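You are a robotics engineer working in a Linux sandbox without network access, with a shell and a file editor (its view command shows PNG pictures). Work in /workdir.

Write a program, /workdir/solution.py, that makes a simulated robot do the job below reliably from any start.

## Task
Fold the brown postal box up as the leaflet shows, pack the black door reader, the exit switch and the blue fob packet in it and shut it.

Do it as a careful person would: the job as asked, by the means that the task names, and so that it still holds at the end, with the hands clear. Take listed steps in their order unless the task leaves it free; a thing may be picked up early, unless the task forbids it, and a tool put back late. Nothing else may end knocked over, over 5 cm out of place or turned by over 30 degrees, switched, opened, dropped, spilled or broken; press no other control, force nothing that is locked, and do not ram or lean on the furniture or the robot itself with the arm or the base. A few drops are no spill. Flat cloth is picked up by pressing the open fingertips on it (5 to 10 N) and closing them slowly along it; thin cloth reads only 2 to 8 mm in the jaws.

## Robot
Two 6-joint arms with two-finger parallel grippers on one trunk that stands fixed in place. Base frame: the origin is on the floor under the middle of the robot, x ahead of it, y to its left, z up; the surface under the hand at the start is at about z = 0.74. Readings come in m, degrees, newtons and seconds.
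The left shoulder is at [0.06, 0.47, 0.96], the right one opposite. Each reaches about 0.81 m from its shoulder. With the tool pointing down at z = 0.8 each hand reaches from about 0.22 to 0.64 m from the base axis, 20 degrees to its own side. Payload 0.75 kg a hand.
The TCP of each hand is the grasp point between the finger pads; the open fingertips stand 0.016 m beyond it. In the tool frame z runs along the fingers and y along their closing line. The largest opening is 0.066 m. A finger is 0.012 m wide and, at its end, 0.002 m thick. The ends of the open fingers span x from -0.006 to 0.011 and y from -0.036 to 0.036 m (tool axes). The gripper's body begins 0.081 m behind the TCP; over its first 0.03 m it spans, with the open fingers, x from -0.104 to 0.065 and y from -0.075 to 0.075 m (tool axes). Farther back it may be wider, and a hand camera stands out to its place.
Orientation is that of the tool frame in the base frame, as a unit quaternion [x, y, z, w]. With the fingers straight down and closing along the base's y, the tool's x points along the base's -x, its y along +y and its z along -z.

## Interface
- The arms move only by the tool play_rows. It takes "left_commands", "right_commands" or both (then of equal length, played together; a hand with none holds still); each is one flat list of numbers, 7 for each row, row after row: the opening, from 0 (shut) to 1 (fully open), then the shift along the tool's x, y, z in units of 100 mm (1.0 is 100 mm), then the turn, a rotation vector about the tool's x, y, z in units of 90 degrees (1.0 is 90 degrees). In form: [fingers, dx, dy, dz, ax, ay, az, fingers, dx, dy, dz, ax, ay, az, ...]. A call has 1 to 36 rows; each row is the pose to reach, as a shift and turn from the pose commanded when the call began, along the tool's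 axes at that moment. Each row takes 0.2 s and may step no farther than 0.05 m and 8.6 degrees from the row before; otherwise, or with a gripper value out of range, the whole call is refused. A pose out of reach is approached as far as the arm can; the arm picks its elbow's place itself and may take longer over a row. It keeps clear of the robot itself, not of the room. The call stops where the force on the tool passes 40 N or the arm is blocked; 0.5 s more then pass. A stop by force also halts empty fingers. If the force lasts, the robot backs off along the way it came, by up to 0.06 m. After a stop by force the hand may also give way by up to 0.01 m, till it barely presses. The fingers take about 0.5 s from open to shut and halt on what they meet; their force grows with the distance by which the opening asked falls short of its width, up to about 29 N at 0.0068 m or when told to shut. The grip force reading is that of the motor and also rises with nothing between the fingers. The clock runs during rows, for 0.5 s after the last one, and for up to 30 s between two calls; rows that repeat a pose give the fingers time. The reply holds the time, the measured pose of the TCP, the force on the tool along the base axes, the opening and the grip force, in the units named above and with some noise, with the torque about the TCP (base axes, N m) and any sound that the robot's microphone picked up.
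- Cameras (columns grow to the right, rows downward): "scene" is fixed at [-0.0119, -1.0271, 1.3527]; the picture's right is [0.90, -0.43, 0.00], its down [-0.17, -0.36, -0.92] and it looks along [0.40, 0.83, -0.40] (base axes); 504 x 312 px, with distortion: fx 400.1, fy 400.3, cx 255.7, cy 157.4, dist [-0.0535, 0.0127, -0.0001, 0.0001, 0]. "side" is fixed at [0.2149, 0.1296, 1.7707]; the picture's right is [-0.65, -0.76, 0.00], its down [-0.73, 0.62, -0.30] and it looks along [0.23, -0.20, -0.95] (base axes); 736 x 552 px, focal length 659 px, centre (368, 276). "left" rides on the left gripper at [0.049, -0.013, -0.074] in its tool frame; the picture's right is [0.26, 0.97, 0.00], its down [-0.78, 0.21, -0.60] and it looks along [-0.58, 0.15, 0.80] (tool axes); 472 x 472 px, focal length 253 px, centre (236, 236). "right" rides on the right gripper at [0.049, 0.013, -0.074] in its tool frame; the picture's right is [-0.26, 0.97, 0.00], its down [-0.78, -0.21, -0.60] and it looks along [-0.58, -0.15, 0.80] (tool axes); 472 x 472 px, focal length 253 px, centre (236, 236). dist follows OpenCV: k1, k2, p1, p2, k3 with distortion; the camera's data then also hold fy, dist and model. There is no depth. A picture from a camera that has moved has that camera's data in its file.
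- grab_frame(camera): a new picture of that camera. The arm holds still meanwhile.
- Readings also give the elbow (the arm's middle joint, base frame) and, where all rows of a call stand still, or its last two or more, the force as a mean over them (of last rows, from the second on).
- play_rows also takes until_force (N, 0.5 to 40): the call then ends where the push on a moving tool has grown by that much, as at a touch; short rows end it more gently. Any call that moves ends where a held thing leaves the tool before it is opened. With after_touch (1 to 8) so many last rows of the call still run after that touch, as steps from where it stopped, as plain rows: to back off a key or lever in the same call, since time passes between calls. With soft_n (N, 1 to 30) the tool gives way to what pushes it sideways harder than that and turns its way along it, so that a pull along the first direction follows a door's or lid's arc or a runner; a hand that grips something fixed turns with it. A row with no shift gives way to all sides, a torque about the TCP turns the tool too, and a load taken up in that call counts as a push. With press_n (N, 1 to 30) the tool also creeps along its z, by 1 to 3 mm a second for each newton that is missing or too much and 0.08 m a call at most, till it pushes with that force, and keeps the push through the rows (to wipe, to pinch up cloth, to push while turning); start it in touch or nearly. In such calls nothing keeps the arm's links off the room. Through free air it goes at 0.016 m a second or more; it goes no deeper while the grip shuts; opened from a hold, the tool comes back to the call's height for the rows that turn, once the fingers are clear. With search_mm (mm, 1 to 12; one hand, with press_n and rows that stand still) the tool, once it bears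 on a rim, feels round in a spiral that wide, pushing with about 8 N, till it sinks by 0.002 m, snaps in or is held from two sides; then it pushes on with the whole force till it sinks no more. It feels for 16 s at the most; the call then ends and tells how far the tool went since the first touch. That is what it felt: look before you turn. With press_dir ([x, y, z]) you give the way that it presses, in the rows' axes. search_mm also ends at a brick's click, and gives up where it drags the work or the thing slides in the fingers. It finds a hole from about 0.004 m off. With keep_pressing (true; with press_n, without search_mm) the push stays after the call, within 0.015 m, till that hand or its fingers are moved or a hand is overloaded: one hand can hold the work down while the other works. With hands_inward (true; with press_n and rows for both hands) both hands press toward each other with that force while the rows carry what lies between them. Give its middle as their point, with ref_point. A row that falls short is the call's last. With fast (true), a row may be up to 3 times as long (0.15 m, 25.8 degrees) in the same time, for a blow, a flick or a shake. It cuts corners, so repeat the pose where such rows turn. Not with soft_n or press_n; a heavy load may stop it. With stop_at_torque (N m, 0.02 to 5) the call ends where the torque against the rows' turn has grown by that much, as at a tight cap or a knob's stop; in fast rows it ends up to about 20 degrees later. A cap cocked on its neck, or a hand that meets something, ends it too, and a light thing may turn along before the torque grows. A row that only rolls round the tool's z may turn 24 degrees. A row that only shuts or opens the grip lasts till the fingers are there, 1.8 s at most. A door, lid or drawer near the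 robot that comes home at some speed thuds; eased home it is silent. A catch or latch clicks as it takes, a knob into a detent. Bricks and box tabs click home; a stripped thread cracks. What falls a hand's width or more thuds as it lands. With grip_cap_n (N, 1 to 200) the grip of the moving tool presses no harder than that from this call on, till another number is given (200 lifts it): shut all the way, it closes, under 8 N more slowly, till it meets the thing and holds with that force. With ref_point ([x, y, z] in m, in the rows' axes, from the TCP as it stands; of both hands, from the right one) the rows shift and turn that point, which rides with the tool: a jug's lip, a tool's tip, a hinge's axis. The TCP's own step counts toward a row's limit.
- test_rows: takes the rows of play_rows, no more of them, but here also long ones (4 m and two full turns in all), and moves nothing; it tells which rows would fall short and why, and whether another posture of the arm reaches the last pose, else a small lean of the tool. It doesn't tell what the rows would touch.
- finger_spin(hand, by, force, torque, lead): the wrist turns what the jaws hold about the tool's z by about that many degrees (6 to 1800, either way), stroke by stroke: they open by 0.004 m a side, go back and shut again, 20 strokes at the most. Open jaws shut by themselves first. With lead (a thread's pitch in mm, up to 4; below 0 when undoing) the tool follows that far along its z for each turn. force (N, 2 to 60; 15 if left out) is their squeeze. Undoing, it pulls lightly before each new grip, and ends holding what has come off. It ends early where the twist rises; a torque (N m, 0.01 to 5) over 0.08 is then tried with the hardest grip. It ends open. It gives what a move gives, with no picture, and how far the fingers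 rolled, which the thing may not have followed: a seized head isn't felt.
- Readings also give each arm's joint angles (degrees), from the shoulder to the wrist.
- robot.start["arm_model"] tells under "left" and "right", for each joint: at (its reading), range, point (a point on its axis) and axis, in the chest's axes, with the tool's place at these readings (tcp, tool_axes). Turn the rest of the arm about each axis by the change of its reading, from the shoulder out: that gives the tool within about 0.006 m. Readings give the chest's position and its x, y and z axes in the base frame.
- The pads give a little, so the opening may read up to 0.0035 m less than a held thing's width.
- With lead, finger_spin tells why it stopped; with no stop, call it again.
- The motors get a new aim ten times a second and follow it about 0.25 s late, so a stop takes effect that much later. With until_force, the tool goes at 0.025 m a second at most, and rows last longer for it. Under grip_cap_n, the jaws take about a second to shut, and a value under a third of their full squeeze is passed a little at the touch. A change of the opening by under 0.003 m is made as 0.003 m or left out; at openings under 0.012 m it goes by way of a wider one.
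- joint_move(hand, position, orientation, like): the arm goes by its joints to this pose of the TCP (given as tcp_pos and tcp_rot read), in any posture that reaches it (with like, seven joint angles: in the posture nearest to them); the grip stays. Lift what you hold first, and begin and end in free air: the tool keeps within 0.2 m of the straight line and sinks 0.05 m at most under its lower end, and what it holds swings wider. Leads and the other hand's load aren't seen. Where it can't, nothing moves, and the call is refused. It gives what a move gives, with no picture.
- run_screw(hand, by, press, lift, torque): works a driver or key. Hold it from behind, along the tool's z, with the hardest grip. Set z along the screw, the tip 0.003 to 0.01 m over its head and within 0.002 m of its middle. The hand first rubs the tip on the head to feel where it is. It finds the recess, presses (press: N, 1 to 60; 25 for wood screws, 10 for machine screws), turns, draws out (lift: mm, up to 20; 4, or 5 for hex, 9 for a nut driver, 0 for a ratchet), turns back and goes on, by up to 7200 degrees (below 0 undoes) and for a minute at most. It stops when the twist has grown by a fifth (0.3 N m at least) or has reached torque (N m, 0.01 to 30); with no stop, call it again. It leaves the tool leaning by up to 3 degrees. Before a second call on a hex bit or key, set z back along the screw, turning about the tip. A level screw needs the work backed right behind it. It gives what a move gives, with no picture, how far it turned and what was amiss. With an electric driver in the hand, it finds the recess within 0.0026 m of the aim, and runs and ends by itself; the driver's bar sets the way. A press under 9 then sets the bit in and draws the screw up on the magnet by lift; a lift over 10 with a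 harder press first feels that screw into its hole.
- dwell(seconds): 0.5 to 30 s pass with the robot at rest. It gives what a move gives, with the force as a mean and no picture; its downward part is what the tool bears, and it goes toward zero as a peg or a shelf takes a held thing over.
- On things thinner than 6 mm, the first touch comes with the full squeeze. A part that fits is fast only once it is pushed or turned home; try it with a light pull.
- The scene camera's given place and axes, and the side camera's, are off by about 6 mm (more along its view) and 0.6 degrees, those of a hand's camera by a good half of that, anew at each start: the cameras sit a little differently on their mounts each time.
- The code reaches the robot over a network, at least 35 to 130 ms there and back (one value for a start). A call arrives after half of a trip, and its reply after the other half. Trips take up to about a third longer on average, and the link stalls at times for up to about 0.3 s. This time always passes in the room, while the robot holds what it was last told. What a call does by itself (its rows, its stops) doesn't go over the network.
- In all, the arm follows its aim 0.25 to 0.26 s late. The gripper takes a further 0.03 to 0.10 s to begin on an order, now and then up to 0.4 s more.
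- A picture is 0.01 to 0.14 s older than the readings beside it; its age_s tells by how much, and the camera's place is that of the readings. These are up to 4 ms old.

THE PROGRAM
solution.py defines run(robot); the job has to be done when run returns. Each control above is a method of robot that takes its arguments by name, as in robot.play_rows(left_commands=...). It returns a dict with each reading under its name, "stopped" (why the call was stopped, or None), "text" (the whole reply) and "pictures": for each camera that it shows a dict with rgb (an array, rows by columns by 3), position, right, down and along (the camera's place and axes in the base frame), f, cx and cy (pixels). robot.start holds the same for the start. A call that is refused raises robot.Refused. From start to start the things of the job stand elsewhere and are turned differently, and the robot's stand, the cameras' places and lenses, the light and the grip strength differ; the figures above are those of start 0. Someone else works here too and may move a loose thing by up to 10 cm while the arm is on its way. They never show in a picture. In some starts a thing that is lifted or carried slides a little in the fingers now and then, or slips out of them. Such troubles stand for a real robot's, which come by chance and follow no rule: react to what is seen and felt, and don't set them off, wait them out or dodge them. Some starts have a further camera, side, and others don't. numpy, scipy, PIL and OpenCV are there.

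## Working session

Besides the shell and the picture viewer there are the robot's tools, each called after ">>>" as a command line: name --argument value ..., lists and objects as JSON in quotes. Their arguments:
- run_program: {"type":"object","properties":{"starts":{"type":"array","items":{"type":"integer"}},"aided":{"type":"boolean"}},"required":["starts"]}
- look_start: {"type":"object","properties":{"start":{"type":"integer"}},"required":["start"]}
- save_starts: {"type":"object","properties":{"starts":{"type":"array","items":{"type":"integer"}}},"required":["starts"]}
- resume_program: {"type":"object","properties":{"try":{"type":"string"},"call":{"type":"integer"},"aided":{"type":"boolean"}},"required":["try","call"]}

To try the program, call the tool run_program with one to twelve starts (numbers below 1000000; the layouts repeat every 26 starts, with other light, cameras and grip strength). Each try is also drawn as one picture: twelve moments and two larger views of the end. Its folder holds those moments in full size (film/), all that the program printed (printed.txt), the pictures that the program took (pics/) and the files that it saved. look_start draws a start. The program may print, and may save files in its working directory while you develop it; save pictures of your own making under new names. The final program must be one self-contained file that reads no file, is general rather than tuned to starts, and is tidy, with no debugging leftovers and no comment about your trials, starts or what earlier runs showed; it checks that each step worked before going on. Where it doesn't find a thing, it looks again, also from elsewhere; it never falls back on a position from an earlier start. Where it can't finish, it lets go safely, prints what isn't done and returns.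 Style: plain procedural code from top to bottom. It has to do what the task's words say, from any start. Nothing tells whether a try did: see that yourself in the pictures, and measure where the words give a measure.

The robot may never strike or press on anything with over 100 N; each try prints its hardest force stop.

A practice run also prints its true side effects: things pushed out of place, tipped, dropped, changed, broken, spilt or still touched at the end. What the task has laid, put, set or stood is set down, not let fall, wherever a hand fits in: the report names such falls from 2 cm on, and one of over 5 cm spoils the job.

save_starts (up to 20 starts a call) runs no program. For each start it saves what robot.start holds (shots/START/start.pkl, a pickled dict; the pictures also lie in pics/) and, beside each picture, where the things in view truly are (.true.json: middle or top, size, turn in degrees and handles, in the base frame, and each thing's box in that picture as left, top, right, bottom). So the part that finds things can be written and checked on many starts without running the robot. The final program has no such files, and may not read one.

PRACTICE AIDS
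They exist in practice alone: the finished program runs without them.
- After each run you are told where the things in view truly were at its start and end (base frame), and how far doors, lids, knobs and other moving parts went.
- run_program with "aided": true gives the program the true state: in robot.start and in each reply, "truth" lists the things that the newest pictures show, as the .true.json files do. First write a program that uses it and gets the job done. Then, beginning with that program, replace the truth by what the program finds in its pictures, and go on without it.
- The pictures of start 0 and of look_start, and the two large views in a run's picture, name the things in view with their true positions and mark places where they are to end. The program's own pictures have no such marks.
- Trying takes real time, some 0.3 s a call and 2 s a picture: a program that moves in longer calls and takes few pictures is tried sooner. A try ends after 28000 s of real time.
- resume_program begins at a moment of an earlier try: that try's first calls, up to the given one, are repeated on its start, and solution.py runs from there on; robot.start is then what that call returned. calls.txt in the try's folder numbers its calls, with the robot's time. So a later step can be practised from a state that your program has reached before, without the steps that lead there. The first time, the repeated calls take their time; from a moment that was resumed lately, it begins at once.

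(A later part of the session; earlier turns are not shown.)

```bash
cd /workdir; cat src/d_see.py src/e_box.py src/f_find.py
```

```text
# ---------------------------------------------------------------- pictures

TABLE_GREEN = np.array([0.79, 1.0, 0.8], np.float32)


def shot_of(picture, hand):
    """A hand camera's picture, white-balanced on the table and NaN on the hands, with what tells where it was taken."""
    arm, rgb = arms[hand], picture['rgb'].astype(np.float32)
    red, green, blue = rgb[::3, ::3].reshape(-1, 3).T
    table = (green > 1.1 * red) & (green > 1.05 * blue) & (green > 70)
    if table.sum() > 1000:
        arm.gain = TABLE_GREEN / np.median([red[table], green[table], blue[table]], 1)
    rgb = cv2.GaussianBlur(rgb * arm.gain, (0, 0), 0.7)
    given = frame(picture['position'], squared_up(np.transpose([picture['right'], picture['down'], picture['along']])))
    shot = SimpleNamespace(rgb=rgb, light=rgb.max(2), hand=hand, f=picture['f'], centre=np.array([picture['cx'], picture['cy']]),
                           q=arm.q.copy(), width=arm.width, on_tool=inv(forward(arm, arm.q)[0]) @ given)
    back = inv(camera_of(shot))
    hands = [(back @ T, body) for name, each in arms.items() for T, body in hand_solids(each, name != hand)]
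    shot.rgb[cv2.dilate(silhouette(shot, hands, 1), np.ones((13, 13))) > 0] = np.nan
    return shot


def look(hand):
    return shot_of(job.robot.grab_frame(camera=hand)['pictures'][hand], hand)


def camera_of(shot):
    arm = arms[shot.hand]
    return forward(arm, shot.q + arm.offsets)[0] @ shot.on_tool @ nudge(arm.mount)


def pixels(shot, points):
    """Pixel places of points given in the camera's axes."""
    return shot.centre + shot.f * points[..., :2] / np.maximum(points[..., 2:], 1e-3)


def sample(image, places):
    """The image's values at these pixel places; NaN outside it."""
    flat = np.clip(places - 0.5, -9, 9999).astype(np.float32).reshape(-1, 2)
    grid = np.vstack([flat, np.zeros((-len(flat) % 512 + 512, 2), np.float32)]).reshape(-1, 512, 2)
    values = cv2.remap(image, grid[..., 0], grid[..., 1], cv2.INTER_LINEAR, borderValue=np.nan)
    return values.ravel()[:len(flat)].reshape(places.shape[:-1])


def warmth(shot):
    """About 0.27 on card, under 0.1 on grey things and 0 on the table."""
    red, blue = shot.rgb[..., 0], shot.rgb[..., 2]
    return (red - blue) / (red + blue + 0.1)


# ---------------------------------------------------------------- fitting solids to pictures

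def solid(corners, edges, spacing=4):
    """A convex solid (mm): its corners, and points along its edges, each with a neighbour on the same edge."""
    corners, pairs = np.array(corners, float), []
    for a, b in corners[np.array(edges)]:
        length = np.linalg.norm(b - a)
        for s in np.linspace(2.5, length - 2.5, int(length / spacing) * (length > 10)):
            pairs.append([a + (b - a) * s / length, a + (b - a) * (s + 1) / length])
    return SimpleNamespace(corners=corners * MM, points=np.array(pairs) * MM)


def slab(outline, thickness):
    n = len(outline)
    edges = [(i + k, (i + 1) % n + k) for i in range(n) for k in (0, n)] + [(i, i + n) for i in range(n)]
    return solid([(x, y, z) for z in (0, thickness) for x, y in outline], edges)


def silhouette(shot, solids, scale):
    """A mask of the (pose in the camera's axes, solid) pairs, at this scale of the picture."""
    mask = np.zeros((np.array(shot.rgb.shape[:2]) * scale).astype(int), np.float32)
    for T, body in solids:
        corners = apply(T, body.corners)
        ahead, behind = corners[corners[:, 2] > 0.02], corners[corners[:, 2] <= 0.02]
        if len(ahead):
            share = (ahead[:, None, 2:] - 0.02) / (ahead[:, None, 2:] - behind[:, 2:])
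            corners = np.vstack([ahead, *(ahead[:, None] + share * (behind - ahead[:, None]))])
            hull = cv2.convexHull(((pixels(shot, corners) * scale - 0.5) * 16).astype(np.int32))
            cv2.fillConvexPoly(mask, hull, 1, shift=4)
    return mask


def edge_pixels(shot, solids):
    return pixels(shot, np.vstack([apply(T, body.points) for T, body in solids]))


def outline_of(shot, solids, reach):
    """Which edge points lie on the silhouette's rim, with their pixel places and outward normals."""
    mask, pairs = silhouette(shot, solids, 2), edge_pixels(shot, solids)
    at, normal = pairs[:, 0], unit((pairs[:, 1] - pairs[:, 0])[:, ::-1] * [1, -1] + 1e-9)
    normal *= np.where(sample(mask, 2 * (at + 1.5 * normal)) < 0.5, 1, -1)[:, None]
    covered = [sample(mask, 2 * (at + d * normal)) for d in (-1.5, 0.9, 2 + reach / 2, 2 + reach)]
    rim = np.flatnonzero((covered[0] > 0.5) & (covered[1] < 0.5) & ~(covered[2] > 0.5) & ~(covered[3] > 0.5))
    return rim, at[rim], normal[rim]


def find_steps(image, at, normal, reach):
    """Along each normal, the offset at which the image falls most, and by how much."""
    steps = np.arange(-reach - 1.5, reach + 1.6, 0.5)
    values = sample(image, at[:, None] + steps[None, :, None] * normal[:, None])
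    fall, steps = np.nan_to_num(values[:, :-4] - values[:, 4:]), steps[2:-2]
    best = 1 + np.argmax((fall * (1 - 0.3 * np.abs(steps) / reach))[:, 1:-1], 1)
    a, b, c = (fall[np.arange(len(best)), best + k] for k in (-1, 0, 1))
    offset = steps[best] + 0.5 * np.clip(0.5 * (a - c) / np.minimum(a - 2 * b + c, -1e-9), -1, 1)
    return offset, np.where((a > 0) & (c > 0), b, 0)


def fit_edges(views, values, spread, reaches, least):
    """Moves the solids' rims onto the steps in the pictures. A view is (shot, image, solids for the values).
    Gives the values, their information matrix and the number of edge points that fit."""
    first, spread = values, np.array(spread, float)
    for reach in reaches:
        rates, offsets, scale = [], [], 0.5 + reach / 8
        for shot, image, solids_at in views:
            rim, at, normal = outline_of(shot, solids_at(values), reach)
            offset, strength = find_steps(image, at, normal, reach)
            moved = [edge_pixels(shot, solids_at(values + step))[rim, 0] for step in np.diag(spread) / 100]
            rates.append(100 * ((moved - at) * normal).sum(2).T[strength > least] / scale)
            offsets.append(offset[strength > least] / scale)
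        J, offset, step = np.vstack(rates), np.concatenate(offsets), np.zeros(len(values))
        for share in (4, 2, 1.5, 1, 1, 1):
            weight = 1 / (1 + ((offset - J @ step) / share) ** 2) ** 2
            information = (J.T * weight) @ J
            step = np.linalg.solve(information + np.eye(len(values)), (J.T * weight) @ offset + (first - values) / spread)
        values = values + step * spread
    return values, information / np.outer(spread, spread), int((weight > 0.3).sum())


def fit_area(views, values, scans):
    """Moves the solids so that they cover the most of the pictures' likeness, one value at a time.
    A scan is (which value, the changes to try, the cost of a unit of change)."""
    small = [cv2.resize(np.nan_to_num(image), None, fx=0.5, fy=0.5, interpolation=cv2.INTER_AREA) for _, image, _ in views]
    for index, changes, cost in scans:
        trials = values + np.outer(changes, np.eye(len(values))[index])
        scores = [sum((silhouette(shot, solids_at(trial), 0.5) * image).sum()
                      for (shot, _, solids_at), image in zip(views, small)) for trial in trials]
        values = trials[np.argmax(scores - cost * np.abs(changes))]
    return values


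def place_scans(*steps):
    """Scans for x, y and turn, from coarse to fine steps (mm)."""
    return [(i, np.arange(-3, 4) * step * MM * (5 if i == 2 else 1), 1) for step in steps for i in range(3)]


# ---------------------------------------------------------------- the box (mm on the flat blank)
# The box's frame lies under the middle of its base, with the front wall toward +y and the lid toward -y.

X, Y, Z = np.eye(3)


def both_halves(half):
    return half + [(-x, y) for x, y in half[::-1]]


PANELS = {  # panel: parent, middle of its crease, direction in which it reaches out, outline
    'base': (None, (0, 0), Z, both_halves([(91.5, 81.5), (91.5, -81.5)])),
    'front wall': ('base', (0, 81.5), Y, both_halves([(92.5, 129), (92.5, 81.5)])),
    'wall top': ('front wall', (0, 129), Y, both_halves([(88.5, 136), (88.5, 129)])),
    'inner wall': ('wall top', (0, 136), Y, both_halves([(35, 186), (65, 186), (67, 183), (86, 183), (88.5, 136)])),
    'back wall': ('base', (0, -81.5), -Y, both_halves([(91, -81.5), (91, -130)])),
    'lid': ('back wall', (0, -130), -Y, both_halves([(87, -130), (87, -283)])),
    'lid flap': ('lid', (0, -283), -Y, both_halves([(82, -283), (71, -322)]))}
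for side, s in (('far', 1), ('near', -1)):
    for name, parent, middle, out, outline in (
            ('side', 'base', (91.5, 0), s * X, [(91.5, 78.5), (139.5, 78.5), (139.5, -78.5), (91.5, -78.5)]),
            ('front ear', side + ' side', (116.5, 78.5), Y, [(94.4, 78.5), (94.4, 138.5), (127, 138.5), (138, 118), (138, 78.5)]),
            ('back ear', side + ' side', (116.5, -78.5), -Y, [(94.4, -78.5), (94.4, -133.5), (127, -133.5), (138, -113), (138, -78.5)]),
            ('wing', 'lid', (87, -208), s * X, [(87, -135), (98, -139), (110, -150), (120, -165), (127.5, -180), (127.5, -260.5), (87, -275)])):
        PANELS[f'{side} {name}'] = (parent, (s * middle[0], middle[1]), out, [(s * x, y) for x, y in outline])
SLABS = {panel: slab(outline, 3) for panel, (_, _, _, outline) in PANELS.items()}


def folded(angles):
    """For each panel, what takes its points from the flat blank to where these fold angles (degrees) put them."""
    poses = {None: np.eye(4)}
    for panel, (parent, middle, out, _) in PANELS.items():
        poses[panel] = poses[parent] @ hinge(np.array([*middle, 1.5]) * MM, cross(out, Z), np.radians(angles.get(panel, 0)))
    return poses


def box_solids(T, angles):
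    poses = folded(angles)
    return [(T @ poses[panel], body) for panel, body in SLABS.items()]


def standing(x, y, yaw, z=TABLE):
    return frame([x, y, z], turn([0, 0, yaw]))


def place_of(T):
    return np.array([T[0, 3], T[1, 3], np.arctan2(T[1, 0], T[0, 0])])


# ---------------------------------------------------------------- finding the hands, the box and the goods

def finger(mirror, length):
    tips = np.array([[8.1, 0.8, 18.4], [-1.9, 0.45, 17.4]])
    ridges = np.array([[0.21, 0.42, -1], [-0.35, 0.09, -1], [0.21, 0.09, -1], [-0.35, 0.42, -1]])
    corners = np.vstack([tips, np.vstack([tips, tips]) + length * ridges])
    return solid(corners * [1, mirror, 1], [(0, 1), (0, 2), (1, 3)], 1.5)


TIPS, FINGERS = ({mirror: finger(mirror, length) for mirror in (1, -1)} for length in (25, 75))
PALM = slab(both_halves([(100, 75), (100, -75)]), -220)


def hand_solids(arm, whole):
    fingers = [(arm.pose @ frame([0, mirror * arm.width / 2, 0]), body) for mirror, body in FINGERS.items()]
    return fingers + [(arm.pose @ frame([-0.015, 0, -0.05]), PALM)] * whole


def sight_fingers(shot):
    """Where the camera sits on the tool, by the open fingertips in its picture."""
    def solids_at(mount):
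        return [(inv(shot.on_tool @ nudge(mount)) @ frame([0, mirror * shot.width / 2, 0]), body) for mirror, body in TIPS.items()]

    view = shot, -np.minimum(shot.light, 1.1), solids_at
    return fit_edges([view], arms[shot.hand].mount, [0.004] * 3 + [0.007] * 3, (20, 12, 6, 3, 2), 0.15)


def sight_blank(shot, reaches):
    """Where the camera stands in the flat blank's frame."""
    camera = inv(job.box) @ camera_of(shot)
    view = shot, shot.rgb[..., 0] - shot.rgb[..., 2], lambda twist: box_solids(inv(camera @ nudge(twist)), {})
    twist, information, count = fit_edges([view], np.zeros(6), np.repeat([0.001, 0.004], 3) * reaches[0], reaches, 0.1)
    return camera @ nudge(twist), information, count


def root_of(information, noise):
    """Square root of an information matrix after this much more noise."""
    blurred = np.linalg.solve(np.eye(6) + information @ np.diag(np.repeat(noise, 3) ** 2), information)
    values, vectors = np.linalg.eigh((blurred + blurred.T) / 2)
    return (vectors * np.sqrt(np.maximum(values, 0))).T


def fit_arms(sights, mounts):
    """Fits the joints' zero errors, the hand cameras' mounts and the blank's place to all sights of it."""
    spread = np.tile([0.02, 0.015, 0.015, 0.04, 0.04, 0.05] + [0.003] * 3 + [0.005] * 3, 2)

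    def errors(values):
        job.box = standing(*values[24:])
        for arm, part in zip(arms.values(), values[:24].reshape(2, 12)):
            arm.offsets, arm.mount = part[:6], part[6:]
        parts = [root @ twist_of(inv(job.box @ camera) @ camera_of(shot)) for shot, camera, root in sights]
        parts += [root @ (arms[hand].mount - mount) for hand, mount, root in mounts]
        return np.concatenate([values[:24] / spread, *parts])

    values = np.concatenate([np.r_[arm.offsets, arm.mount] for arm in arms.values()] + [place_of(job.box)])
    for _ in range(3):
        error = errors(values)
        J = np.transpose([(errors(values + step) - error) / 1e-6 for step in 1e-6 * np.eye(27)])
        weight = np.r_[np.ones(24), 1 / (1 + (error[24:] / max(3, 3 * np.median(np.abs(error[24:])))) ** 2)]
        values = values - np.linalg.solve((J.T * weight) @ J + np.eye(27), (J.T * weight) @ error)
    error = errors(values)
    take_readings(job.reply)
    for arm in arms.values():
        arm.aim = forward(arm, arm.aim_q + arm.offsets)[0]
    return np.sqrt(np.mean(error[24:] ** 2))


def card_likeness(shot):
    likeness = np.clip((warmth(shot) - 0.18) / 0.05, -1, 1)
    return cv2.dilate(np.nan_to_num(likeness, nan=-1), np.ones((3, 3))) + 0 * likeness


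def fit_box(shots, expected, steps):
    """Fits the box's place and fold angles to pictures; panels with an expected angle are sought at any angle.
    Gives the place, the angles and whether they agree with the pictures."""
    angles = {**job.angles, **expected}
    panels = [panel for panel in PANELS if panel in expected or abs(angles.get(panel, 0)) > 4]

    def views(image_of):
        return [(shot, image_of(shot), lambda values, back=inv(camera_of(shot)): box_solids(
            back @ standing(*values[:3]), {**angles, **dict(zip(panels, values[3:]))})) for shot in shots]

    values = np.r_[place_of(job.box), [angles[panel] for panel in panels]]
    swings = [(3 + panels.index(panel), np.arange(-70 if 'ear' in panel else 0, 161, 5) - angle, 1) for panel, angle in expected.items()]
    values[:3] = fit_area(views(card_likeness), values, swings + place_scans(*steps))[:3]
    values = fit_area(views(card_likeness), values, swings + place_scans(2))
    spread = [0.003, 0.003, 0.02] + [3 if panel in expected else 0.4 for panel in panels]
    values = fit_edges(views(warmth), values, spread, (6, 4, 3, 2), 0.05)[0]
    falls = []
    for shot, image, solids_at in views(warmth):
        _, at, normal = outline_of(shot, solids_at(values), 4)
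        falls += list(sample(image, at - 4 * normal) - sample(image, at + 4 * normal))
    seen, right = np.isfinite(falls).sum(), (np.array(falls) > 0.08).sum()
    job.quality = right, right / max(seen, 1)
    return standing(*values[:3]), {**angles, **dict(zip(panels, values[3:]))}, right > max(40, 0.72 * seen)


GOODS = {'door reader': (90, 44, 18), 'exit switch': (70, 44, 18), 'fob packet': (70, 45, 17)}
GRID = 2 * MM


def from_above(shot, image, middle, reach):
    """The image laid on the level plane through a point, this far round it, and the places of its cells."""
    steps = np.arange(-reach, reach, GRID)
    cells = middle + np.stack(np.broadcast_arrays(steps[:, None], steps, 0), -1)
    return sample(image, pixels(shot, apply(inv(camera_of(shot)), cells))), cells


def ramp(values, zero, one):
    return np.clip((values - zero) / (one - zero), 0, 1)


def closed(image, size):
    """The image with its lows filled in where they are at most this many cells wide."""
    return cv2.morphologyEx(np.nan_to_num(image), cv2.MORPH_CLOSE, np.ones((size + 1, size + 1))) + 0 * image


def marks_of(name, yaw, red, green, blue):
    """What tells one of the goods at this turn: (feature, weight, where round its middle, the feature's value where unseen)."""
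    (length, width, _), back = GOODS[name], turn([0, 0, -yaw])[:2, :2]
    u, v = np.tensordot(back, np.mgrid[-33:34, -33:34] * GRID / MM, 1)
    out, tint = np.maximum(np.abs(u) - length / 2, np.abs(v) - width / 2), (red - green) / (red + green + 0.1)
    if name == 'exit switch':
        button, steel = np.hypot(u - 13, v), ramp(np.abs(tint - 0.025), 0.1, 0.075)
        ink = ramp(green / (closed(green, 4) + 0.01), 0.96, 0.8)
        along, across = np.abs(np.tensordot(back, np.gradient(np.log(red + 0.1)), 1))
        rim = ramp(np.abs(out), 3, 0)
        return [(ramp(tint, -0.04, -0.18), 0.7, ramp(button, 13, 10), 0.3),
                (1 - steel, -0.7, ramp(button, 13, 16) * ramp(out, -1, -4), 0.3),
                (ink * steel, 0.35, ramp(np.abs(u + 18), 13, 10) * ramp(np.abs(v), 6, 2), 0),
                (ink, -0.5, ramp(np.abs(v), 6, 9) * ramp(out, -3, -6) * (u < 0), 0),
                (ramp(across - 2 * along, 0, 0.06), 0.35, rim * (np.abs(u) < length / 2 - 3), 0.2),
                (ramp(along - 2 * across, 0, 0.06), 0.2, rim * (np.abs(v) < width / 2 - 3), 0.2)]
    black = ramp(np.abs(tint - 0.01), 0.075, 0.05) * ramp(green, 0.85, 0.45)
    colour = closed(black if name == 'door reader' else ramp((blue - red) / (blue + red + 0.1), 0.1, 0.25), 6)
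    return [(colour, 1, ramp(out, 1, -2) * ramp(out, -12, -8), 0.3), (colour, -1, ramp(out, 0, 6) * ramp(out, 12, 10), 0.3)]


def find_good(shot, name, near, within):
    """The pose of one of the goods if it lies at the height of a point and this near to it, else None."""
    face = near + Z * GOODS[name][2] * MM * (1 if name == 'exit switch' else 0.75)
    planes, (cells, *_) = zip(*(from_above(shot, shot.rgb[..., k].copy(), face, within + 0.06) for k in range(3)))
    yaws = np.radians(np.arange(0, 360 if name == 'exit switch' else 180, 6))
    scores = [sum(weight * cv2.filter2D(np.nan_to_num(feature, nan=unseen).astype(np.float32), -1, where / where.sum())
                  for feature, weight, where, unseen in marks_of(name, yaw, *planes)) for yaw in yaws]
    scores = np.array(scores) * (np.abs(cells - face).max(2) < within)
    best = np.unravel_index(scores.argmax(), scores.shape)
    job.quality = scores[best], 0
    if scores[best] < 0.5:
        return None
    weights = np.maximum(scores - scores[best] + 0.04, 0) * (np.linalg.norm(cells - cells[best[1:]], axis=2) < 0.02)
    x, y, _ = np.tensordot(weights.sum(0), cells) / weights.sum()
    return standing(x, y, np.angle(weights.sum((1, 2)) @ np.exp(2j * yaws)) / 2, near[2])
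```

```bash
cd /workdir; cat src/dev.py all.py x3.py go.sh build.sh final.py tf.py; ls runs | tail -20
```

```text
import pickle, time
np.set_printoptions(precision=1,suppress=True,linewidth=170)
class Log:
    def __init__(s,robot):
        s.r=robot; s.log=[('start',{},robot.start)]; s.start=robot.start; s.Refused=robot.Refused; s.n=globals().get('N0',0)
    def __getattr__(s,n):
        f=getattr(s.r,n)
        def g(**k):
            r=f(**k); s.n+=1; s.log.append((n,k,r if n=='grab_frame' else {a:b for a,b in r.items() if a!='pictures'})); s.last=r; watch(r); return r
        return g
    def note(s,tag,**k): s.log.append(('note',tag,k))
    def save(s): pickle.dump(s.log,open('log.pkl','wb'))
def short(n): return n.replace('brown postal box','').strip().replace('right','near').replace('left','far').replace('lid wing','wing').replace('black ','').replace('blue ','')
def abbr(n): return ''.join(w[0] for w in n.split())
def truth(r=None): return {short(t['name']):t for t in (r or getattr(job.robot,'last',job.reply)).get('truth',[])}
OUT=[]; MUTE=set(); SEEN={}; HELP=False
def say(*a):
    OUT.append(f'[{job.robot.n}] '+' '.join(str(x) for x in a))
def watch(r):
    if r.get('stopped') and 'left the tool' not in r['stopped']: say('STOP',r['stopped'][:110])
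    if r.get('heard'): say('heard',r['heard'])
    for n,t in truth(r).items():
        if n in GOODS or n in('','order board'):
            c=np.array(t['centre'])
            if n in SEEN and np.linalg.norm(c-SEEN[n])>0.025 and min(np.linalg.norm(c-a.pose[:3,3]) for a in arms.values())>0.04 and not job.carrying and not getattr(job,'sliding',0): say('JUMP',n or 'box',(SEEN[n]*1000).round(),(c*1000).round(),t.get('yaw'),t.get('tilt'))
            SEEN[n]=c
def snapshot(): return pickle.dumps(({k:v for k,v in vars(job).items() if k not in('robot','reply','shots')},arms))
def mark(tag):
    job.robot.note('mark',name=tag,n=job.robot.n,state=snapshot()); say('MARK',tag,'t=%d'%job.reply['clock'])
def restore(robot):
    import base64
    j,a=pickle.loads(base64.b64decode(STATE)); vars(job).update(j); arms.update(a); job.reply=robot.start
def hand_spheres(hand,w):
    S=[(3-0.07*d,s*(w*500+1+0.21*d),17-d,5+0.27*d) for s in(-1,1) for d in (4,12,22,35,50,68,84)]
    S+=[(0,42,-90,30),(0,-42,-90,30),(0,0,-100,36),(0,0,-135,33),(0,0,-170,33),(0,0,-205,36),(-82,0,-105,30),(-45,0,-115,22),(52,-13 if hand=='left' else 13,-80,19)]
    return np.array(S)*MM
def arm_spheres(hand,q,w):
    a=arms[hand]; T=np.eye(4); P=[]
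    for j in range(6):
        P.append(apply(T,a.points[j])); T=T@hinge(a.points[j],a.axes[j],q[j]-a.at[j])
    S=hand_spheres(hand,w); S[:,:3]=apply(T@a.tool,S[:,:3])
    return np.vstack([S,[[*(P[2]+(P[4]-P[2])*t),0.033] for t in np.linspace(0,0.9,7)]])
def gap():
    A,B=[arm_spheres(h,arms[h].q+arms[h].offsets,arms[h].grip*JAWS) for h in HANDS]
    return round(1000*(np.linalg.norm(A[:,None,:3]-B[None,:,:3],axis=2)-A[:,None,3]-B[None,:,3]).min())
def true_angles(r=None): return {n:t['now'] for n,t in truth(r).items() if 'now' in t and n in PANELS}
def true_box(r=None):
    P,Q=[],[]; A={**job.angles,**true_angles(r)}; F=folded(A)
    for n,t in truth(r).items():
        if n=='': P.append([0,0]); Q.append(t['centre'][:2])
        if n in('front wall','back wall','near side','far side','lid','lid flap','wall top','inner wall'):
            P.append(apply(F[n],np.array([*PANELS[n][1],1.5])*MM)[:2]); Q.append(t['pivot'][:2])
    if len(P)<3: return None
    P,Q=np.array(P,float),np.array(Q,float)
    p,q=P-P.mean(0),Q-Q.mean(0); yaw=np.arctan2((p[:,0]*q[:,1]-p[:,1]*q[:,0]).sum(),(p*q).sum())
    return standing(*(Q.mean(0)-rot('z',np.degrees(yaw))[:2,:2]@P.mean(0)),yaw)
def rp(tag,h,*N):
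    if tag.split()[0] in MUTE and not job.reply['stopped']: tag='#'+tag
    a=arms[h]; A=true_angles(); b=truth().get('')
    say('  ',tag,*[' '.join('%.1f'%v for v in fingertip(h,s))+' |' for s in(-1,1)],'F',*a.force.round().astype(int),'g',job.reply[h+'_grasp_force'],[A.get(n) for n in N] or '',*(np.round(apply(inv(job.box)@job.to_cal,b['centre'])*1000).astype(int) if b and hasattr(job,'to_cal') else ''),('gap',gap()) if gap()<15 else '','ASTRAY' if a.astray else '')
CAL=[]
def rp_cal(hand,seen,fitted,error): CAL.append(f'{seen}/{fitted}/{error:.1f}')
def rp_packed(name,found):
    t=truth().get(name); b=true_box()
    say('packed',name,'seen',None if found is None else (place_of(inv(job.box)@found)*[1000,1000,57.3]).round(),'true',t and b is not None and (apply(inv(b),t['centre'])*1000).round(),t and (t['yaw'],t['tilt']))
_calibrate,_survey,_fit_box,_find_good,_bring_to=calibrate,survey,fit_box,find_good,bring_to
def calibrate(count):
    CAL.clear(); ok=_calibrate(count); b=true_box()
    if b is not None: job.to_cal=job.box@inv(b)
    say('cal',*CAL,place_of(job.box)*[1000,1000,57.3],'off',b is not None and (place_of(job.box)-place_of(b))*[1000,1000,57.3]); return ok
def bring_to(*a):
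    job.sliding=1; _bring_to(*a); job.sliding=0
def fit_box(shots,expected,steps):
    job.robot.note('fit_box',state=snapshot(),shots=[{**vars(s),'rgb':s.rgb.astype(np.float16),'light':None} for s in shots],expected=expected,steps=steps,truth=job.robot.last.get('truth'),n=job.robot.n)
    place,angles,agrees=_fit_box(shots,expected,steps); b=true_box()
    if not hasattr(job,'to_cal') or CAL_BUSY(): return place,angles,agrees
    A=true_angles(); off=(place_of(place)-place_of(job.to_cal@b))*[1000,1000,57.3] if b is not None else np.zeros(3)
    bad={n:v for n,v in A.items() if abs(angles[n]-v)>4}
    say('see',shots[0].hand[0],(place_of(place)*[1000,1000,57.3]).round().astype(int),'err',off,*[f'{abbr(n)}={angles[n]:.0f}'+(f'({A[n]:.0f})' if n in A else '') for n in angles if n in expected or n in bad],'q %d %.2f'%job.quality,'' if agrees else 'DISAGREES',('gap',gap()) if gap()<15 else '')
    if HELP and b is not None:
        if np.abs(off*[1,1,2.5]).max()>4 or not agrees: place,agrees=job.to_cal@b,True; say('HELPED')
        angles={**angles,**{n:v for n,v in bad.items() if abs(angles[n]-v)>7}}
    return place,angles,agrees
def CAL_BUSY():
    import sys; return sys._getframe(2).f_code.co_name!='survey'
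def find_good(shot,name,near,within):
    job.robot.note('find_good',state=snapshot(),shot={**vars(shot),'rgb':shot.rgb.astype(np.float16),'light':None},name=name,near=near,within=within,truth=job.robot.last.get('truth'),n=job.robot.n)
    T=_find_good(shot,name,near,within); t=truth().get(name)
    say('good',abbr(name),None if T is None else (T[:3,3]*1000).round(),'err',t and T is not None and ((T[:3,3]-apply(job.to_cal,t['centre'])+[0,0,.009])*1000).round(),t and T is not None and round((np.degrees(place_of(T)[2])-t['yaw']+90)%180-90),'q %.2f'%job.quality[0])
    return T
def steps_from(first,last=99):
    for i,(name,step) in list(enumerate(STEPS))[first:last+1]:
        for _ in range(4):
            if attempt(step): break
            say('AGAIN',name)
        else: let_go(); raise Trouble(name)
        mark('s%d'%i)
def print(*a): say('PRINT',*a)
def run(robot):
    L=Log(robot); job.robot=L
    try:
        if 'STATE' in globals(): restore(L)
        else: begin(L)
        main(L)
    except Exception:
        import traceback; say(traceback.format_exc()[-500:])
    finally:
        L.save(); open('out.txt','w').write('\n'.join(OUT)+'\n')
def main(robot):
    MUTE.update(['press','squeeze','lifted','forked','swept','firm'])
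    steps_from(0)
def prise(hand, panel, edge, R, top=34):
    """Bends a flat flap up: one finger holds the card down while the other grips the flap's edge and lifts it.
    Tells whether the edge was still between the fingers at the top."""
    arm, (_, middle, out, _) = arms[hand], PANELS[panel]
    finger, length = np.sign(R[:, 1] @ out), np.subtract(edge, middle) @ out[:2] + 3 * (panel == 'inner wall')
    outer = np.array([*edge, -0.5]) + out * 4.5
    inner = outer - out * WIDE + 3.5 * Z
    T, load = spanning(inner, outer, R, finger), 14
    travel(hand, raised(T, 9), JAWS)
    settle(hand)
    move(**{hand: [way(T), way(push=wrench(T, (inner, -load * Z), (outer, -2 * Z)))]}, step=0.004)
    load = bear_down(hand, lambda load: wrench(T, (inner, -load * Z), (outer, -2 * Z)), load, 24)
    rp('press', hand, panel)
    move(**{hand: way(grip=0)}, rest=5, options=dict(grip_cap_n=CAP))
    rp('squeeze', hand, panel)
    first, inner, span = arm.pose, fingertip(hand, -finger), arm.width / MM
    arm.aim, arm.aim_q, arm.turned_at = first, arm.q.copy(), arm.q.copy()

    def stage(degrees):
        angle = np.radians(degrees)
        run, rise = span - length * (1 - np.cos(angle)), length * np.sin(angle) - 3
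        tilt, width = np.arctan2(rise, run) + 3 / span, np.hypot(run, rise)
        swing = hinge(inner * MM, cross(out, Z), tilt)
        T = job.box @ swing @ frame(out * (width - span) / 2 * MM) @ inv(job.box) @ first
        lift = min(2.5, 12 * angle) * Z - (INW + 14 * tilt) * out
        return way(T, push=wrench(T, (inner, -load * Z), (inner + out * run + Z * rise, lift)))

    for angles in STG:
        if job.reply['stopped'] or arm.width < 0.055:
            break
        load = np.clip(load + 0.6 * (30 - arm.force[2]), 8, 32)
        move(**{hand: [stage(angle) for angle in angles]}, step=0.006)
        rp('lifted %.0f' % load, hand, panel)

    lifted = arm.width > 0.04 and fingertip(hand, finger)[2] > 0.35 * length
    move(**{hand: way(push=arm.push / 4)})
    move(**{hand: way(grip=JAWS)}, rest=1, options=dict(grip_cap_n=200))
    release(hand)
    return lifted

def main(robot):
    global CAP,INW,STG
    MUTE.update(['press','squeeze'])
    A=([0], [3, 6], [9, 12, 15]); B=([0],[3,6],[9],[12],[15]); C=([0],[3,6],np.arange(7.5,15.1,1.5))
    for CAP,INW,STG in ((10,2,A),(13,2,A),(10,2,B),(10,2,C),(10,6,A),(10,2,A),(13,2,A)):
        say('VARIANT',CAP,INW,len(STG),len(STG[-1]))
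        bring_to(*FOLDING,10)
        ok=prise('left','near side',(-139.5,0),heading(-90,5),15)
        pin('left',-120,0,heading(-90,5),12); release('left')
        survey('left',steps=(8,4))
#!/bin/bash
# go.sh exp.py [run mark]
./build.sh $1 $2 $3; date
#!/bin/bash
# build.sh exp.py [run_dir mark]
cd /workdir
cat src/[a-z]_*.py > solution.py
if [ -n "$2" ]; then python3 - "$2" "$3" >> solution.py <<'PY'
import pickle,sys,base64
L=pickle.load(open(sys.argv[1]+'/log.pkl','rb'))
m=[r for n,k,r in L if n=='note' and k=='mark' and r['name']==sys.argv[2]][-1]
print('STATE =',repr(base64.b64encode(m['state']).decode())); print('N0 =',m['n']); print('resume call',m['n'],file=sys.stderr)
PY
fi
cat src/dev.py $1 >> solution.py
python3 -m py_compile solution.py
# builds the clean solution.py from src/
import glob,re,ast
s=''.join(open(f).read() for f in sorted(glob.glob('/workdir/src/[a-z]_*.py')))
s=''.join(l for l in s.splitlines(True) if not re.match(r'\s*(rp\(|rp_cal\(|rp_packed\(|mark\(|job\.quality)',l))
ast.parse(s); open('/workdir/solution.py','w').write(s); print(len(s.splitlines()),'lines')
# python3 tf.py 059_start57 a b hand names... : fingertips in the true box frame, call by call
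exec(open('lib.py').read())
d=glob.glob(f'runs/{sys.argv[1]}*')[0]; a,b=int(sys.argv[2]),int(sys.argv[3]); h={'l':'left','r':'right'}[sys.argv[4]]; names=sys.argv[5:]
L=pickle.load(open(d+'/log.pkl','rb')); src=open(d+'/solution.py').read()
n=int(src.split('\nN0 = ')[1].split()[0]) if '\nN0 = ' in src else 0
st=[r for k,t,r in L if k=='note' and 'state' in r]
job.reply=L[0][2]
r=([r for r in st if r['n']<=a] or st)[-1]; j,A=pickle.loads(r['state']); vars(job).update(j); arms.update(A)
for k,arg,r in L[1:]:
    if k=='note': continue
    n+=1
    if a<=n<=b and k!='grab_frame':
        take_readings(r); B,_,TT=truth_of(r)
        if B is not None: job.box=B
        T={ab(k):t for k,t in TT.items()}
        print(n,k[:2],*[' '.join('%.1f'%v for v in fingertip(h,s))+' |' for s in(-1,1)],'F',*arms[h].force.round().astype(int),'g',r[h+'_grasp_force'],[T.get(x,{}).get('now',T.get(x,{}).get('centre')) for x in names],(place_of(job.box)*[1000,1000,57.3]).round(),(r.get('stopped') or '')[:40])
065_start152
065_start153
065_start155
066_start137
067_start137
068_start137
069_start141
070_start141
071_start156
071_start157
071_start158
071_start159
071_start160
071_start161
071_start162
071_start163
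071_start164
071_start165
071_start166
071_start167
```

```bash
cd /workdir; cat sm.sh en.sh; for s in 163 164; do echo == $s; awk '/MARK bent/{f=1} /MARK s5/{f=0} f' runs/071_start$s/out.txt | cut -c1-200 | grep -v '#' | head -40; done
```

```text
#!/bin/bash
# sm.sh RUN : short summary of each try
for d in runs/$1_*; do echo "== $d $(grep MARK $d/out.txt | tail -1)"; grep -E 'AGAIN|STOP|PRINT|DISAGREES|Error|Trouble|JUMP|ASTRAY' $d/out.txt | cut -c1-${2:-150} | head -${3:-14}; done
#!/bin/bash
# en.sh RUN : final angles of each try, from the log
python3 - $1 <<'PY'
import pickle,sys,glob
for d in sorted(glob.glob(f'/workdir/runs/{sys.argv[1]}_*')):
    A={}
    for k,a,r in pickle.load(open(d+'/log.pkl','rb')):
        if k!='note':
            for t in r.get('truth',[]):
                if 'now' in t: A[''.join(w[0] for w in t['name'].split()[3:])]=t['now']
    print(d[-12:],*[f'{k}={v:.0f}' for k,v in sorted(A.items()) if abs(v-90)>1.4])
PY
== 163
[375] MARK bent t=790
[392]    held 57.5 -236.2 20.9 | -8.5 -236.4 20.7 | F 1 0 0 g 0.1 [150.0] 1 -2 2  
[396] see r [391 167   0] err [-2.3 -0.7  0.1] fw=97(97) q 142 1.00  
[407]    held -8.0 -227.8 11.4 | -70.9 -247.5 13.1 | F -9 -3 7 g 0.2 [103.5] -1 2 2  
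[411] see r [389 169   4] err [-1.  -0.5 -0.2] nw=62(60) q 117 1.00  
[419]    held 24.9 -265.1 23.4 | 24.6 -201.3 40.1 | F -1 -5 1 g 0.0 [130.7] 1 1 2  
[423] see r [388 169   4] err [-1.6 -0.4 -0.1] lf=77(76) q 116 1.00  
[424] AGAIN raise the lid's wings and flap
[433] see l [391 169   0] err [-0.   1.3 -0.1] q 285 0.98  
[434] MARK bent t=899
[449]    held 7.6 -231.6 12.9 | -55.7 -250.3 13.2 | F -2 -3 3 g 0.0 [161.4] 0 -3 2  
[453] see r [390 165   1] err [-1.4 -0.3  0. ] nw=97(96) q 106 1.00  
== 164
[328] MARK bent t=696
[346]    held 53.2 -239.6 19.3 | -12.3 -239.9 19.4 | F 1 0 -1 g 0.1 [86.4] 2 -5 2  
[350] see r [391 163   0] err [-0.1 -0.4  0. ] fw=67(67) q 153 1.00  
[361]    held 9.5 -232.3 13.0 | -53.7 -250.8 13.0 | F -2 -1 4 g 0.8 [160.9] -1 0 2  
[365] see r [390 163   1] err [ 0.1 -0.5  0. ] nw=97(96) q 146 1.00  
[371]    held 24.6 -266.0 25.2 | 23.4 -202.3 42.1 | F 0 -6 2 g 1.2 [124.5] 0 1 2  
[375] see r [391 163   1] err [0.6 0.  0. ] lf=74(73) q 120 1.00  
[376] AGAIN raise the lid's wings and flap
[385] see l [389 171   0] err [ 0.4  0.9 -0.1] q 293 0.98  
[386] MARK bent t=803
[403]    held 51.8 -234.4 15.6 | -13.7 -236.0 16.2 | F 0 0 3 g 0.4 [161.4] 1 -4 2  
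[407] see r [390 167   0] err [ 1.  -0.3 -0.1] fw=95(95) q 129 1.00  
```

```bash
cd /workdir; for s in 159 164; do echo == $s; awk '/MARK s6/{f=1} /MARK s9/{f=0} f' runs/071_start$s/out.txt | cut -c1-150 | grep -v '#' | grep -v 'lowered\|touched' | head -70; done
```

```text
== 159
[455] MARK s6 t=965
[462] see l [376  56   0] err [-0.1 -0.5 -0.1] nw=97(90) q 293 1.00  
[467] good dr [ 521. -399.  748.] err [-3. -2. -0.] 0 q 0.93
[470] good dr [ 523. -401.  748.] err [-1. -4. -0.] 0 q 0.87
[471] JUMP door reader [ 522. -401.  757.] [ 494. -392.  757.] -91.0 0
[474] good dr None err False False q 0.47
[475] AGAIN pack the door reader
[479] good dr [ 492. -391.  748.] err [-4. -2. -0.] 1 q 0.84
[482] good dr [ 493. -393.  748.] err [-3. -5. -0.] 0 q 0.75
[485] good dr [ 492. -393.  748.] err [-4. -5. -0.] -1 q 0.69
[488] AGAIN pack the door reader
[492] good dr [ 492. -391.  748.] err [-4. -3. -0.] 1 q 0.83
[495] good dr [ 493. -393.  748.] err [-3. -5. -0.] 0 q 0.75
[497] good dr [ 492. -393.  748.] err [-4. -5. -0.] -1 q 0.69
[501]    gripped 138.3 -453.4 12.4 | 94.7 -452.1 12.3 | F 2 0 0 g 11.4  0 1 1  
[506] good dr [376.  12. 803.] err [-1.  2.  0.] 1 q 0.58
[506]    carried -6.2 -66.9 67.9 | -6.2 -23.3 67.8 | F 2 4 -2 g 11.7  0 1 1  
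[508]    set down -7.1 -65.2 7.9 | -7.6 -21.6 7.9 | F -1 -2 8 g 11.8  0 1 1  
[513] good dr [378.  12. 743.] err [ 1.  1. -0.] 0 q 0.80
[513] packed door reader seen [  2. -43.   0.] true [  1. -45.  12.] (-180.0, 0)
[513] MARK s7 t=1054
[517] good es [ 434. -400.  748.] err [-2. -3. -0.] 1 q 1.18
[520] good es [ 434. -401.  748.] err [-2. -4. -0.] 2 q 1.26
[523] good es [ 434. -401.  748.] err [-2. -4. -0.] 2 q 1.19
[528]    gripped 77.9 -460.3 10.8 | 34.3 -460.6 10.7 | F 0 0 1 g 11.6  0 1 1  
[531] good es [406.  75. 808.] err [-1. -3.  1.] 2 q 0.95
[531]    carried 52.8 13.8 71.2 | 9.2 14.2 70.5 | F -3 -4 -1 g 11.5  0 1 1  
[533]    set down 53.1 15.3 6.7 | 9.5 15.4 6.0 | F -3 -5 7 g 11.6  0 1 1  
[538] good es [407.  78. 743.] err [-1. -1. -0.] 2 q 1.39
[538] packed exit switch seen [31. 22. 90.] true [32. 23. 12.] (-92.0, 0)
[538] MARK s8 t=1097
[542] good fp [ 355. -400.  748.] err [-1. -2.  1.] 0 q 0.97
[545] good fp [ 356. -401.  748.] err [-0. -3.  1.] 0 q 0.92
[547] good fp [ 356. -400.  748.] err [-0. -2.  1.] 0 q 0.92
[554]    gripped 2.7 -459.7 11.8 | -41.1 -459.5 11.8 | F 1 0 0 g 11.3  0 1 1  
[559] good fp [344.  70. 807.] err [-0. -5.  5.] 2 q 0.76
[559]    carried -9.3 13.6 70.9 | -53.1 13.6 71.0 | F -2 -4 0 g 11.0  0 1 1  
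[561]    set down -5.9 22.8 11.2 | -49.7 23.0 11.1 | F -1 -3 10 g 11.6  0 1 1  
[566] good fp [349.  86. 743.] err [0. 0. 1.] 1 q 0.93
[566] packed fob packet seen [-27.  30.  90.] true [-27.  29.  11.] (-91.0, 0)
[566] AGAIN pack the fob packet
[570] good fp None err False False q 0.16
[573] good fp None err False False q 0.16
[576] good fp None err False False q 0.16
[579] good fp [349.  79. 748.] err [ 1. -6.  6.] 1 q 0.88
[582] good fp [348.  81. 748.] err [-0. -4.  6.] 1 q 0.93
[584] good fp [348.  81. 748.] err [-1. -4.  6.] 0 q 0.91
[594]    gripped -5.9 19.6 9.3 | -49.7 19.9 9.2 | F 1 2 1 g 11.0  0 1 1  
[599] good fp [344.  78. 806.] err [ 0. -1.  3.] 1 q 0.72
[599]    carried -9.3 13.9 71.3 | -53.1 14.0 71.4 | F -2 -2 -1 g 10.7  0 1 1  
[601]    set down -7.1 12.5 9.4 | -50.9 12.6 9.7 | F -2 -7 13 g 11.3  0 1 1  
[606] good fp [347.  78. 743.] err [0. 0. 1.] 1 q 0.93
[606] packed fob packet seen [-29.  22.  90.] true [-29.  21.  11.] (-91.0, 0)
== 164
[435] MARK s6 t=898
[443] see l [377  56   0] err [ 0.4  1.2 -0.2] nw=96(91) q 296 1.00  
[448] good dr [ 420. -374.  748.] err [ 1. -2. -0.] 0 q 0.96
[451] good dr [ 421. -377.  748.] err [ 2. -4. -0.] 0 q 0.75
[454] good dr [ 422. -377.  748.] err [ 3. -4. -0.] 0 q 0.63
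[460]    gripped 68.6 -437.2 12.0 | 25.1 -441.5 11.6 | F 2 1 -1 g 10.1  -1 0 1  
[462] heard thud
[464] AGAIN pack the door reader
[468] good dr [ 410. -291.  748.] err [ 0. -4.  2.] -2 q 0.83
[478] see l [381  70   0] err [ 0.6  1.7 -0.4] nw=95(91) q 299 1.00  
[482] good dr [ 409. -291.  748.] err [-2. -4.  2.] 2 q 0.90
[486] good dr [ 406. -293.  748.] err [-4. -6.  2.] 1 q 0.86
[493]    gripped 38.4 -376.9 10.9 | -1.5 -358.2 11.2 | F 0 -1 1 g 10.8  0 -1 1  
[504] see l [375  55   0] err [ 0.9  1.4 -0.3] q 293 0.99  
[509] good dr None err False False q 0.36
[509]    carried -7.2 -66.7 69.1 | -7.3 -22.6 69.0 | F 1 0 -2 g 9.9  0 -2 1  
[511]    set down -7.1 -63.2 7.0 | -7.3 -19.5 7.2 | F 0 1 9 g 10.1  0 -2 1  
[516] good dr [383.  14. 743.] err [-1.  1. -0.] -1 q 0.68
[516] packed door reader seen [  8. -41.  -1.] true [ 10. -41.  12.] (180.0, 0)
[516] MARK s7 t=1032
[520] good es [ 336. -383.  748.] err [ 1. -2. -0.] 0 q 1.26
[523] good es [ 337. -384.  748.] err [ 1. -3. -0.] 0 q 1.28
[527] good es [ 337. -384.  748.] err [ 1. -3. -0.] 0 q 1.22
[532]    gripped -20.4 -443.6 13.5 | -63.8 -448.3 13.3 | F 1 -1 0 g 10.3  0 -2 1  
[537] good es [408.  76. 809.] err [-0. -3.  0.] 0 q 1.01
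[537]    carried 55.1 14.8 75.0 | 11.4 14.8 74.9 | F 0 0 0 g 9.3  0 -2 1  
[539]    set down 56.1 16.6 8.2 | 12.4 16.5 8.1 | F -3 -5 9 g 10.5  0 -2 1  
[544] good es [409.  78. 743.] err [-0. -2. -0.] 0 q 1.34
[544] packed exit switch seen [34. 23. 90.] true [35. 26. 12.] (-90.0, 0)
[544] MARK s8 t=1075
[548] good fp [ 255. -389.  748.] err [3. 0. 1.] 0 q 0.93
[551] good fp [ 255. -391.  748.] err [ 3. -2.  1.] 0 q 0.93
[555] good fp [ 255. -390.  748.] err [ 3. -1.  1.] 0 q 0.90
[559]    gripped -99.5 -446.2 13.3 | -143.3 -450.8 13.1 | F 0 0 0 g 9.8  0 -2 1  
[564] good fp [342.  74. 802.] err [1. 2. 1.] -1 q 0.68
[564]    carried -11.3 12.9 67.0 | -55.4 12.8 67.1 | F 0 1 -2 g 9.6  0 -2 1  
[566]    set down -9.3 18.5 8.5 | -53.4 18.4 8.3 | F -2 -2 11 g 9.8  0 -2 1  
[571] good fp [344.  78. 743.] err [1. 1. 1.] 0 q 0.92
[571] packed fob packet seen [-31.  23.  90.] true [-31.  24.  11.] (-90.0, 0)
```

```bash
cd /workdir; ls runs/071_start164; grep -E '^\[(48[5-9]|49[0-9]|50[01])\]' runs/071_start159/out.txt | cut -c1-150; python3 tf.py 071_start164 458 464 r dr; cat runs/071_start164/printed.txt | head; grep -E '^\[(8[5-9]|9[0-9])\]' runs/071_start158/out.txt | cut -c1-170
```

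```text
calls.txt
film
film.png
log.pkl
out.txt
pics
printed.txt
solution.py
[485] good dr [ 492. -393.  748.] err [-4. -5. -0.] -1 q 0.69
[486]    lowered 150.1 -458.3 22.6 | 94.1 -455.7 21.4 | F 3 -4 11 g 0.1  0 1 1  
[488] AGAIN pack the door reader
[492] good dr [ 492. -391.  748.] err [-4. -3. -0.] 1 q 0.83
[495] good dr [ 493. -393.  748.] err [-3. -5. -0.] 0 q 0.75
[497] good dr [ 492. -393.  748.] err [-4. -5. -0.] -1 q 0.69
[498]    lowered 147.2 -455.4 16.8 | 90.0 -453.0 16.3 | F 2 -1 3 g 0.0  0 1 1  
[499]    touched 149.1 -454.9 12.8 | 92.4 -452.3 11.8 | F 2 -1 8 g 0.2  0 1 1  
[501]    gripped 138.3 -453.4 12.4 | 94.7 -452.1 12.3 | F 2 0 0 g 11.4  0 1 1  
458 pl 70.0 -432.8 9.5 | 13.7 -438.5 9.8 | F 1 0 -2 g 0.1 [[0.425, -0.371, 0.757]] [377.  55.   0.] 
459 pl 72.0 -435.2 11.1 | 15.6 -440.7 11.0 | F 2 2 -1 g 0.1 [[0.425, -0.371, 0.757]] [377.  55.   0.] 
460 pl 67.0 -436.8 12.0 | 23.5 -440.9 11.6 | F 2 1 -1 g 10.1 [[0.428, -0.372, 0.757]] [377.  55.   0.] 
461 pl 68.3 -469.2 124.3 | 24.7 -473.3 124.1 | F 0 0 -2 g 9.5 [[0.429, -0.404, 0.869]] [377.  55.   0.] 
462 pl 37.2 -315.1 203.6 | 10.0 -298.2 204.0 | F -3 -2 0 g 0.0 [[0.415, -0.285, 0.755]] [377.  55.   0.] stopped in row 10 (right hand): the held
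463 pl 54.7 -330.5 204.9 | -0.7 -294.7 204.1 | F 0 0 -1 g 0.1 [[0.415, -0.285, 0.755]] [377.  55.   0.] 
464 pl 53.9 -334.9 276.6 | -1.1 -298.7 275.2 | F 0 -1 -1 g 0.1 [[0.415, -0.285, 0.755]] [377.  55.   0.] 
[85]    #press 80.0 -0.4 3.8 | 144.6 -0.8 0.6 | F -8 3 22 g 0.1 [-0.0] 1 -1 2  
[86]    #squeeze 85.6 -0.3 3.4 | 142.8 -0.7 0.9 | F -2 3 22 g 9.5 [-0.0] 3 -1 1  
[87]    #lifted 18 87.4 0.0 3.4 | 142.7 -0.5 0.8 | F -3 4 27 g 9.7 [-0.0] 3 -1 1  
[88]    #lifted 20 87.1 0.3 3.6 | 142.3 -0.4 6.0 | F 8 -2 17 g 9.4 [6.2] 3 -1 1  
[89]    #lifted 28 87.2 0.2 3.7 | 141.7 -0.4 10.8 | F 8 -1 29 g 10.1 [12.0] 3 -1 1  
[90]    #lifted 29 87.0 0.4 4.0 | 140.3 -0.2 15.9 | F 11 0 28 g 9.5 [17.3] 3 -1 1  
[91] STOP stopped in row 8 (left hand): the force on the tool passed its limit at 44 N (the readings are from after the 
[91]    lifted 30 87.0 -0.5 4.3 | 100.2 -0.9 10.2 | F -2 2 2 g 0.0 [2.5] 3 -1 1  
[97] see l [393 210   1] err [ 0.4  1.1 -0.1] q 273 1.00  
```

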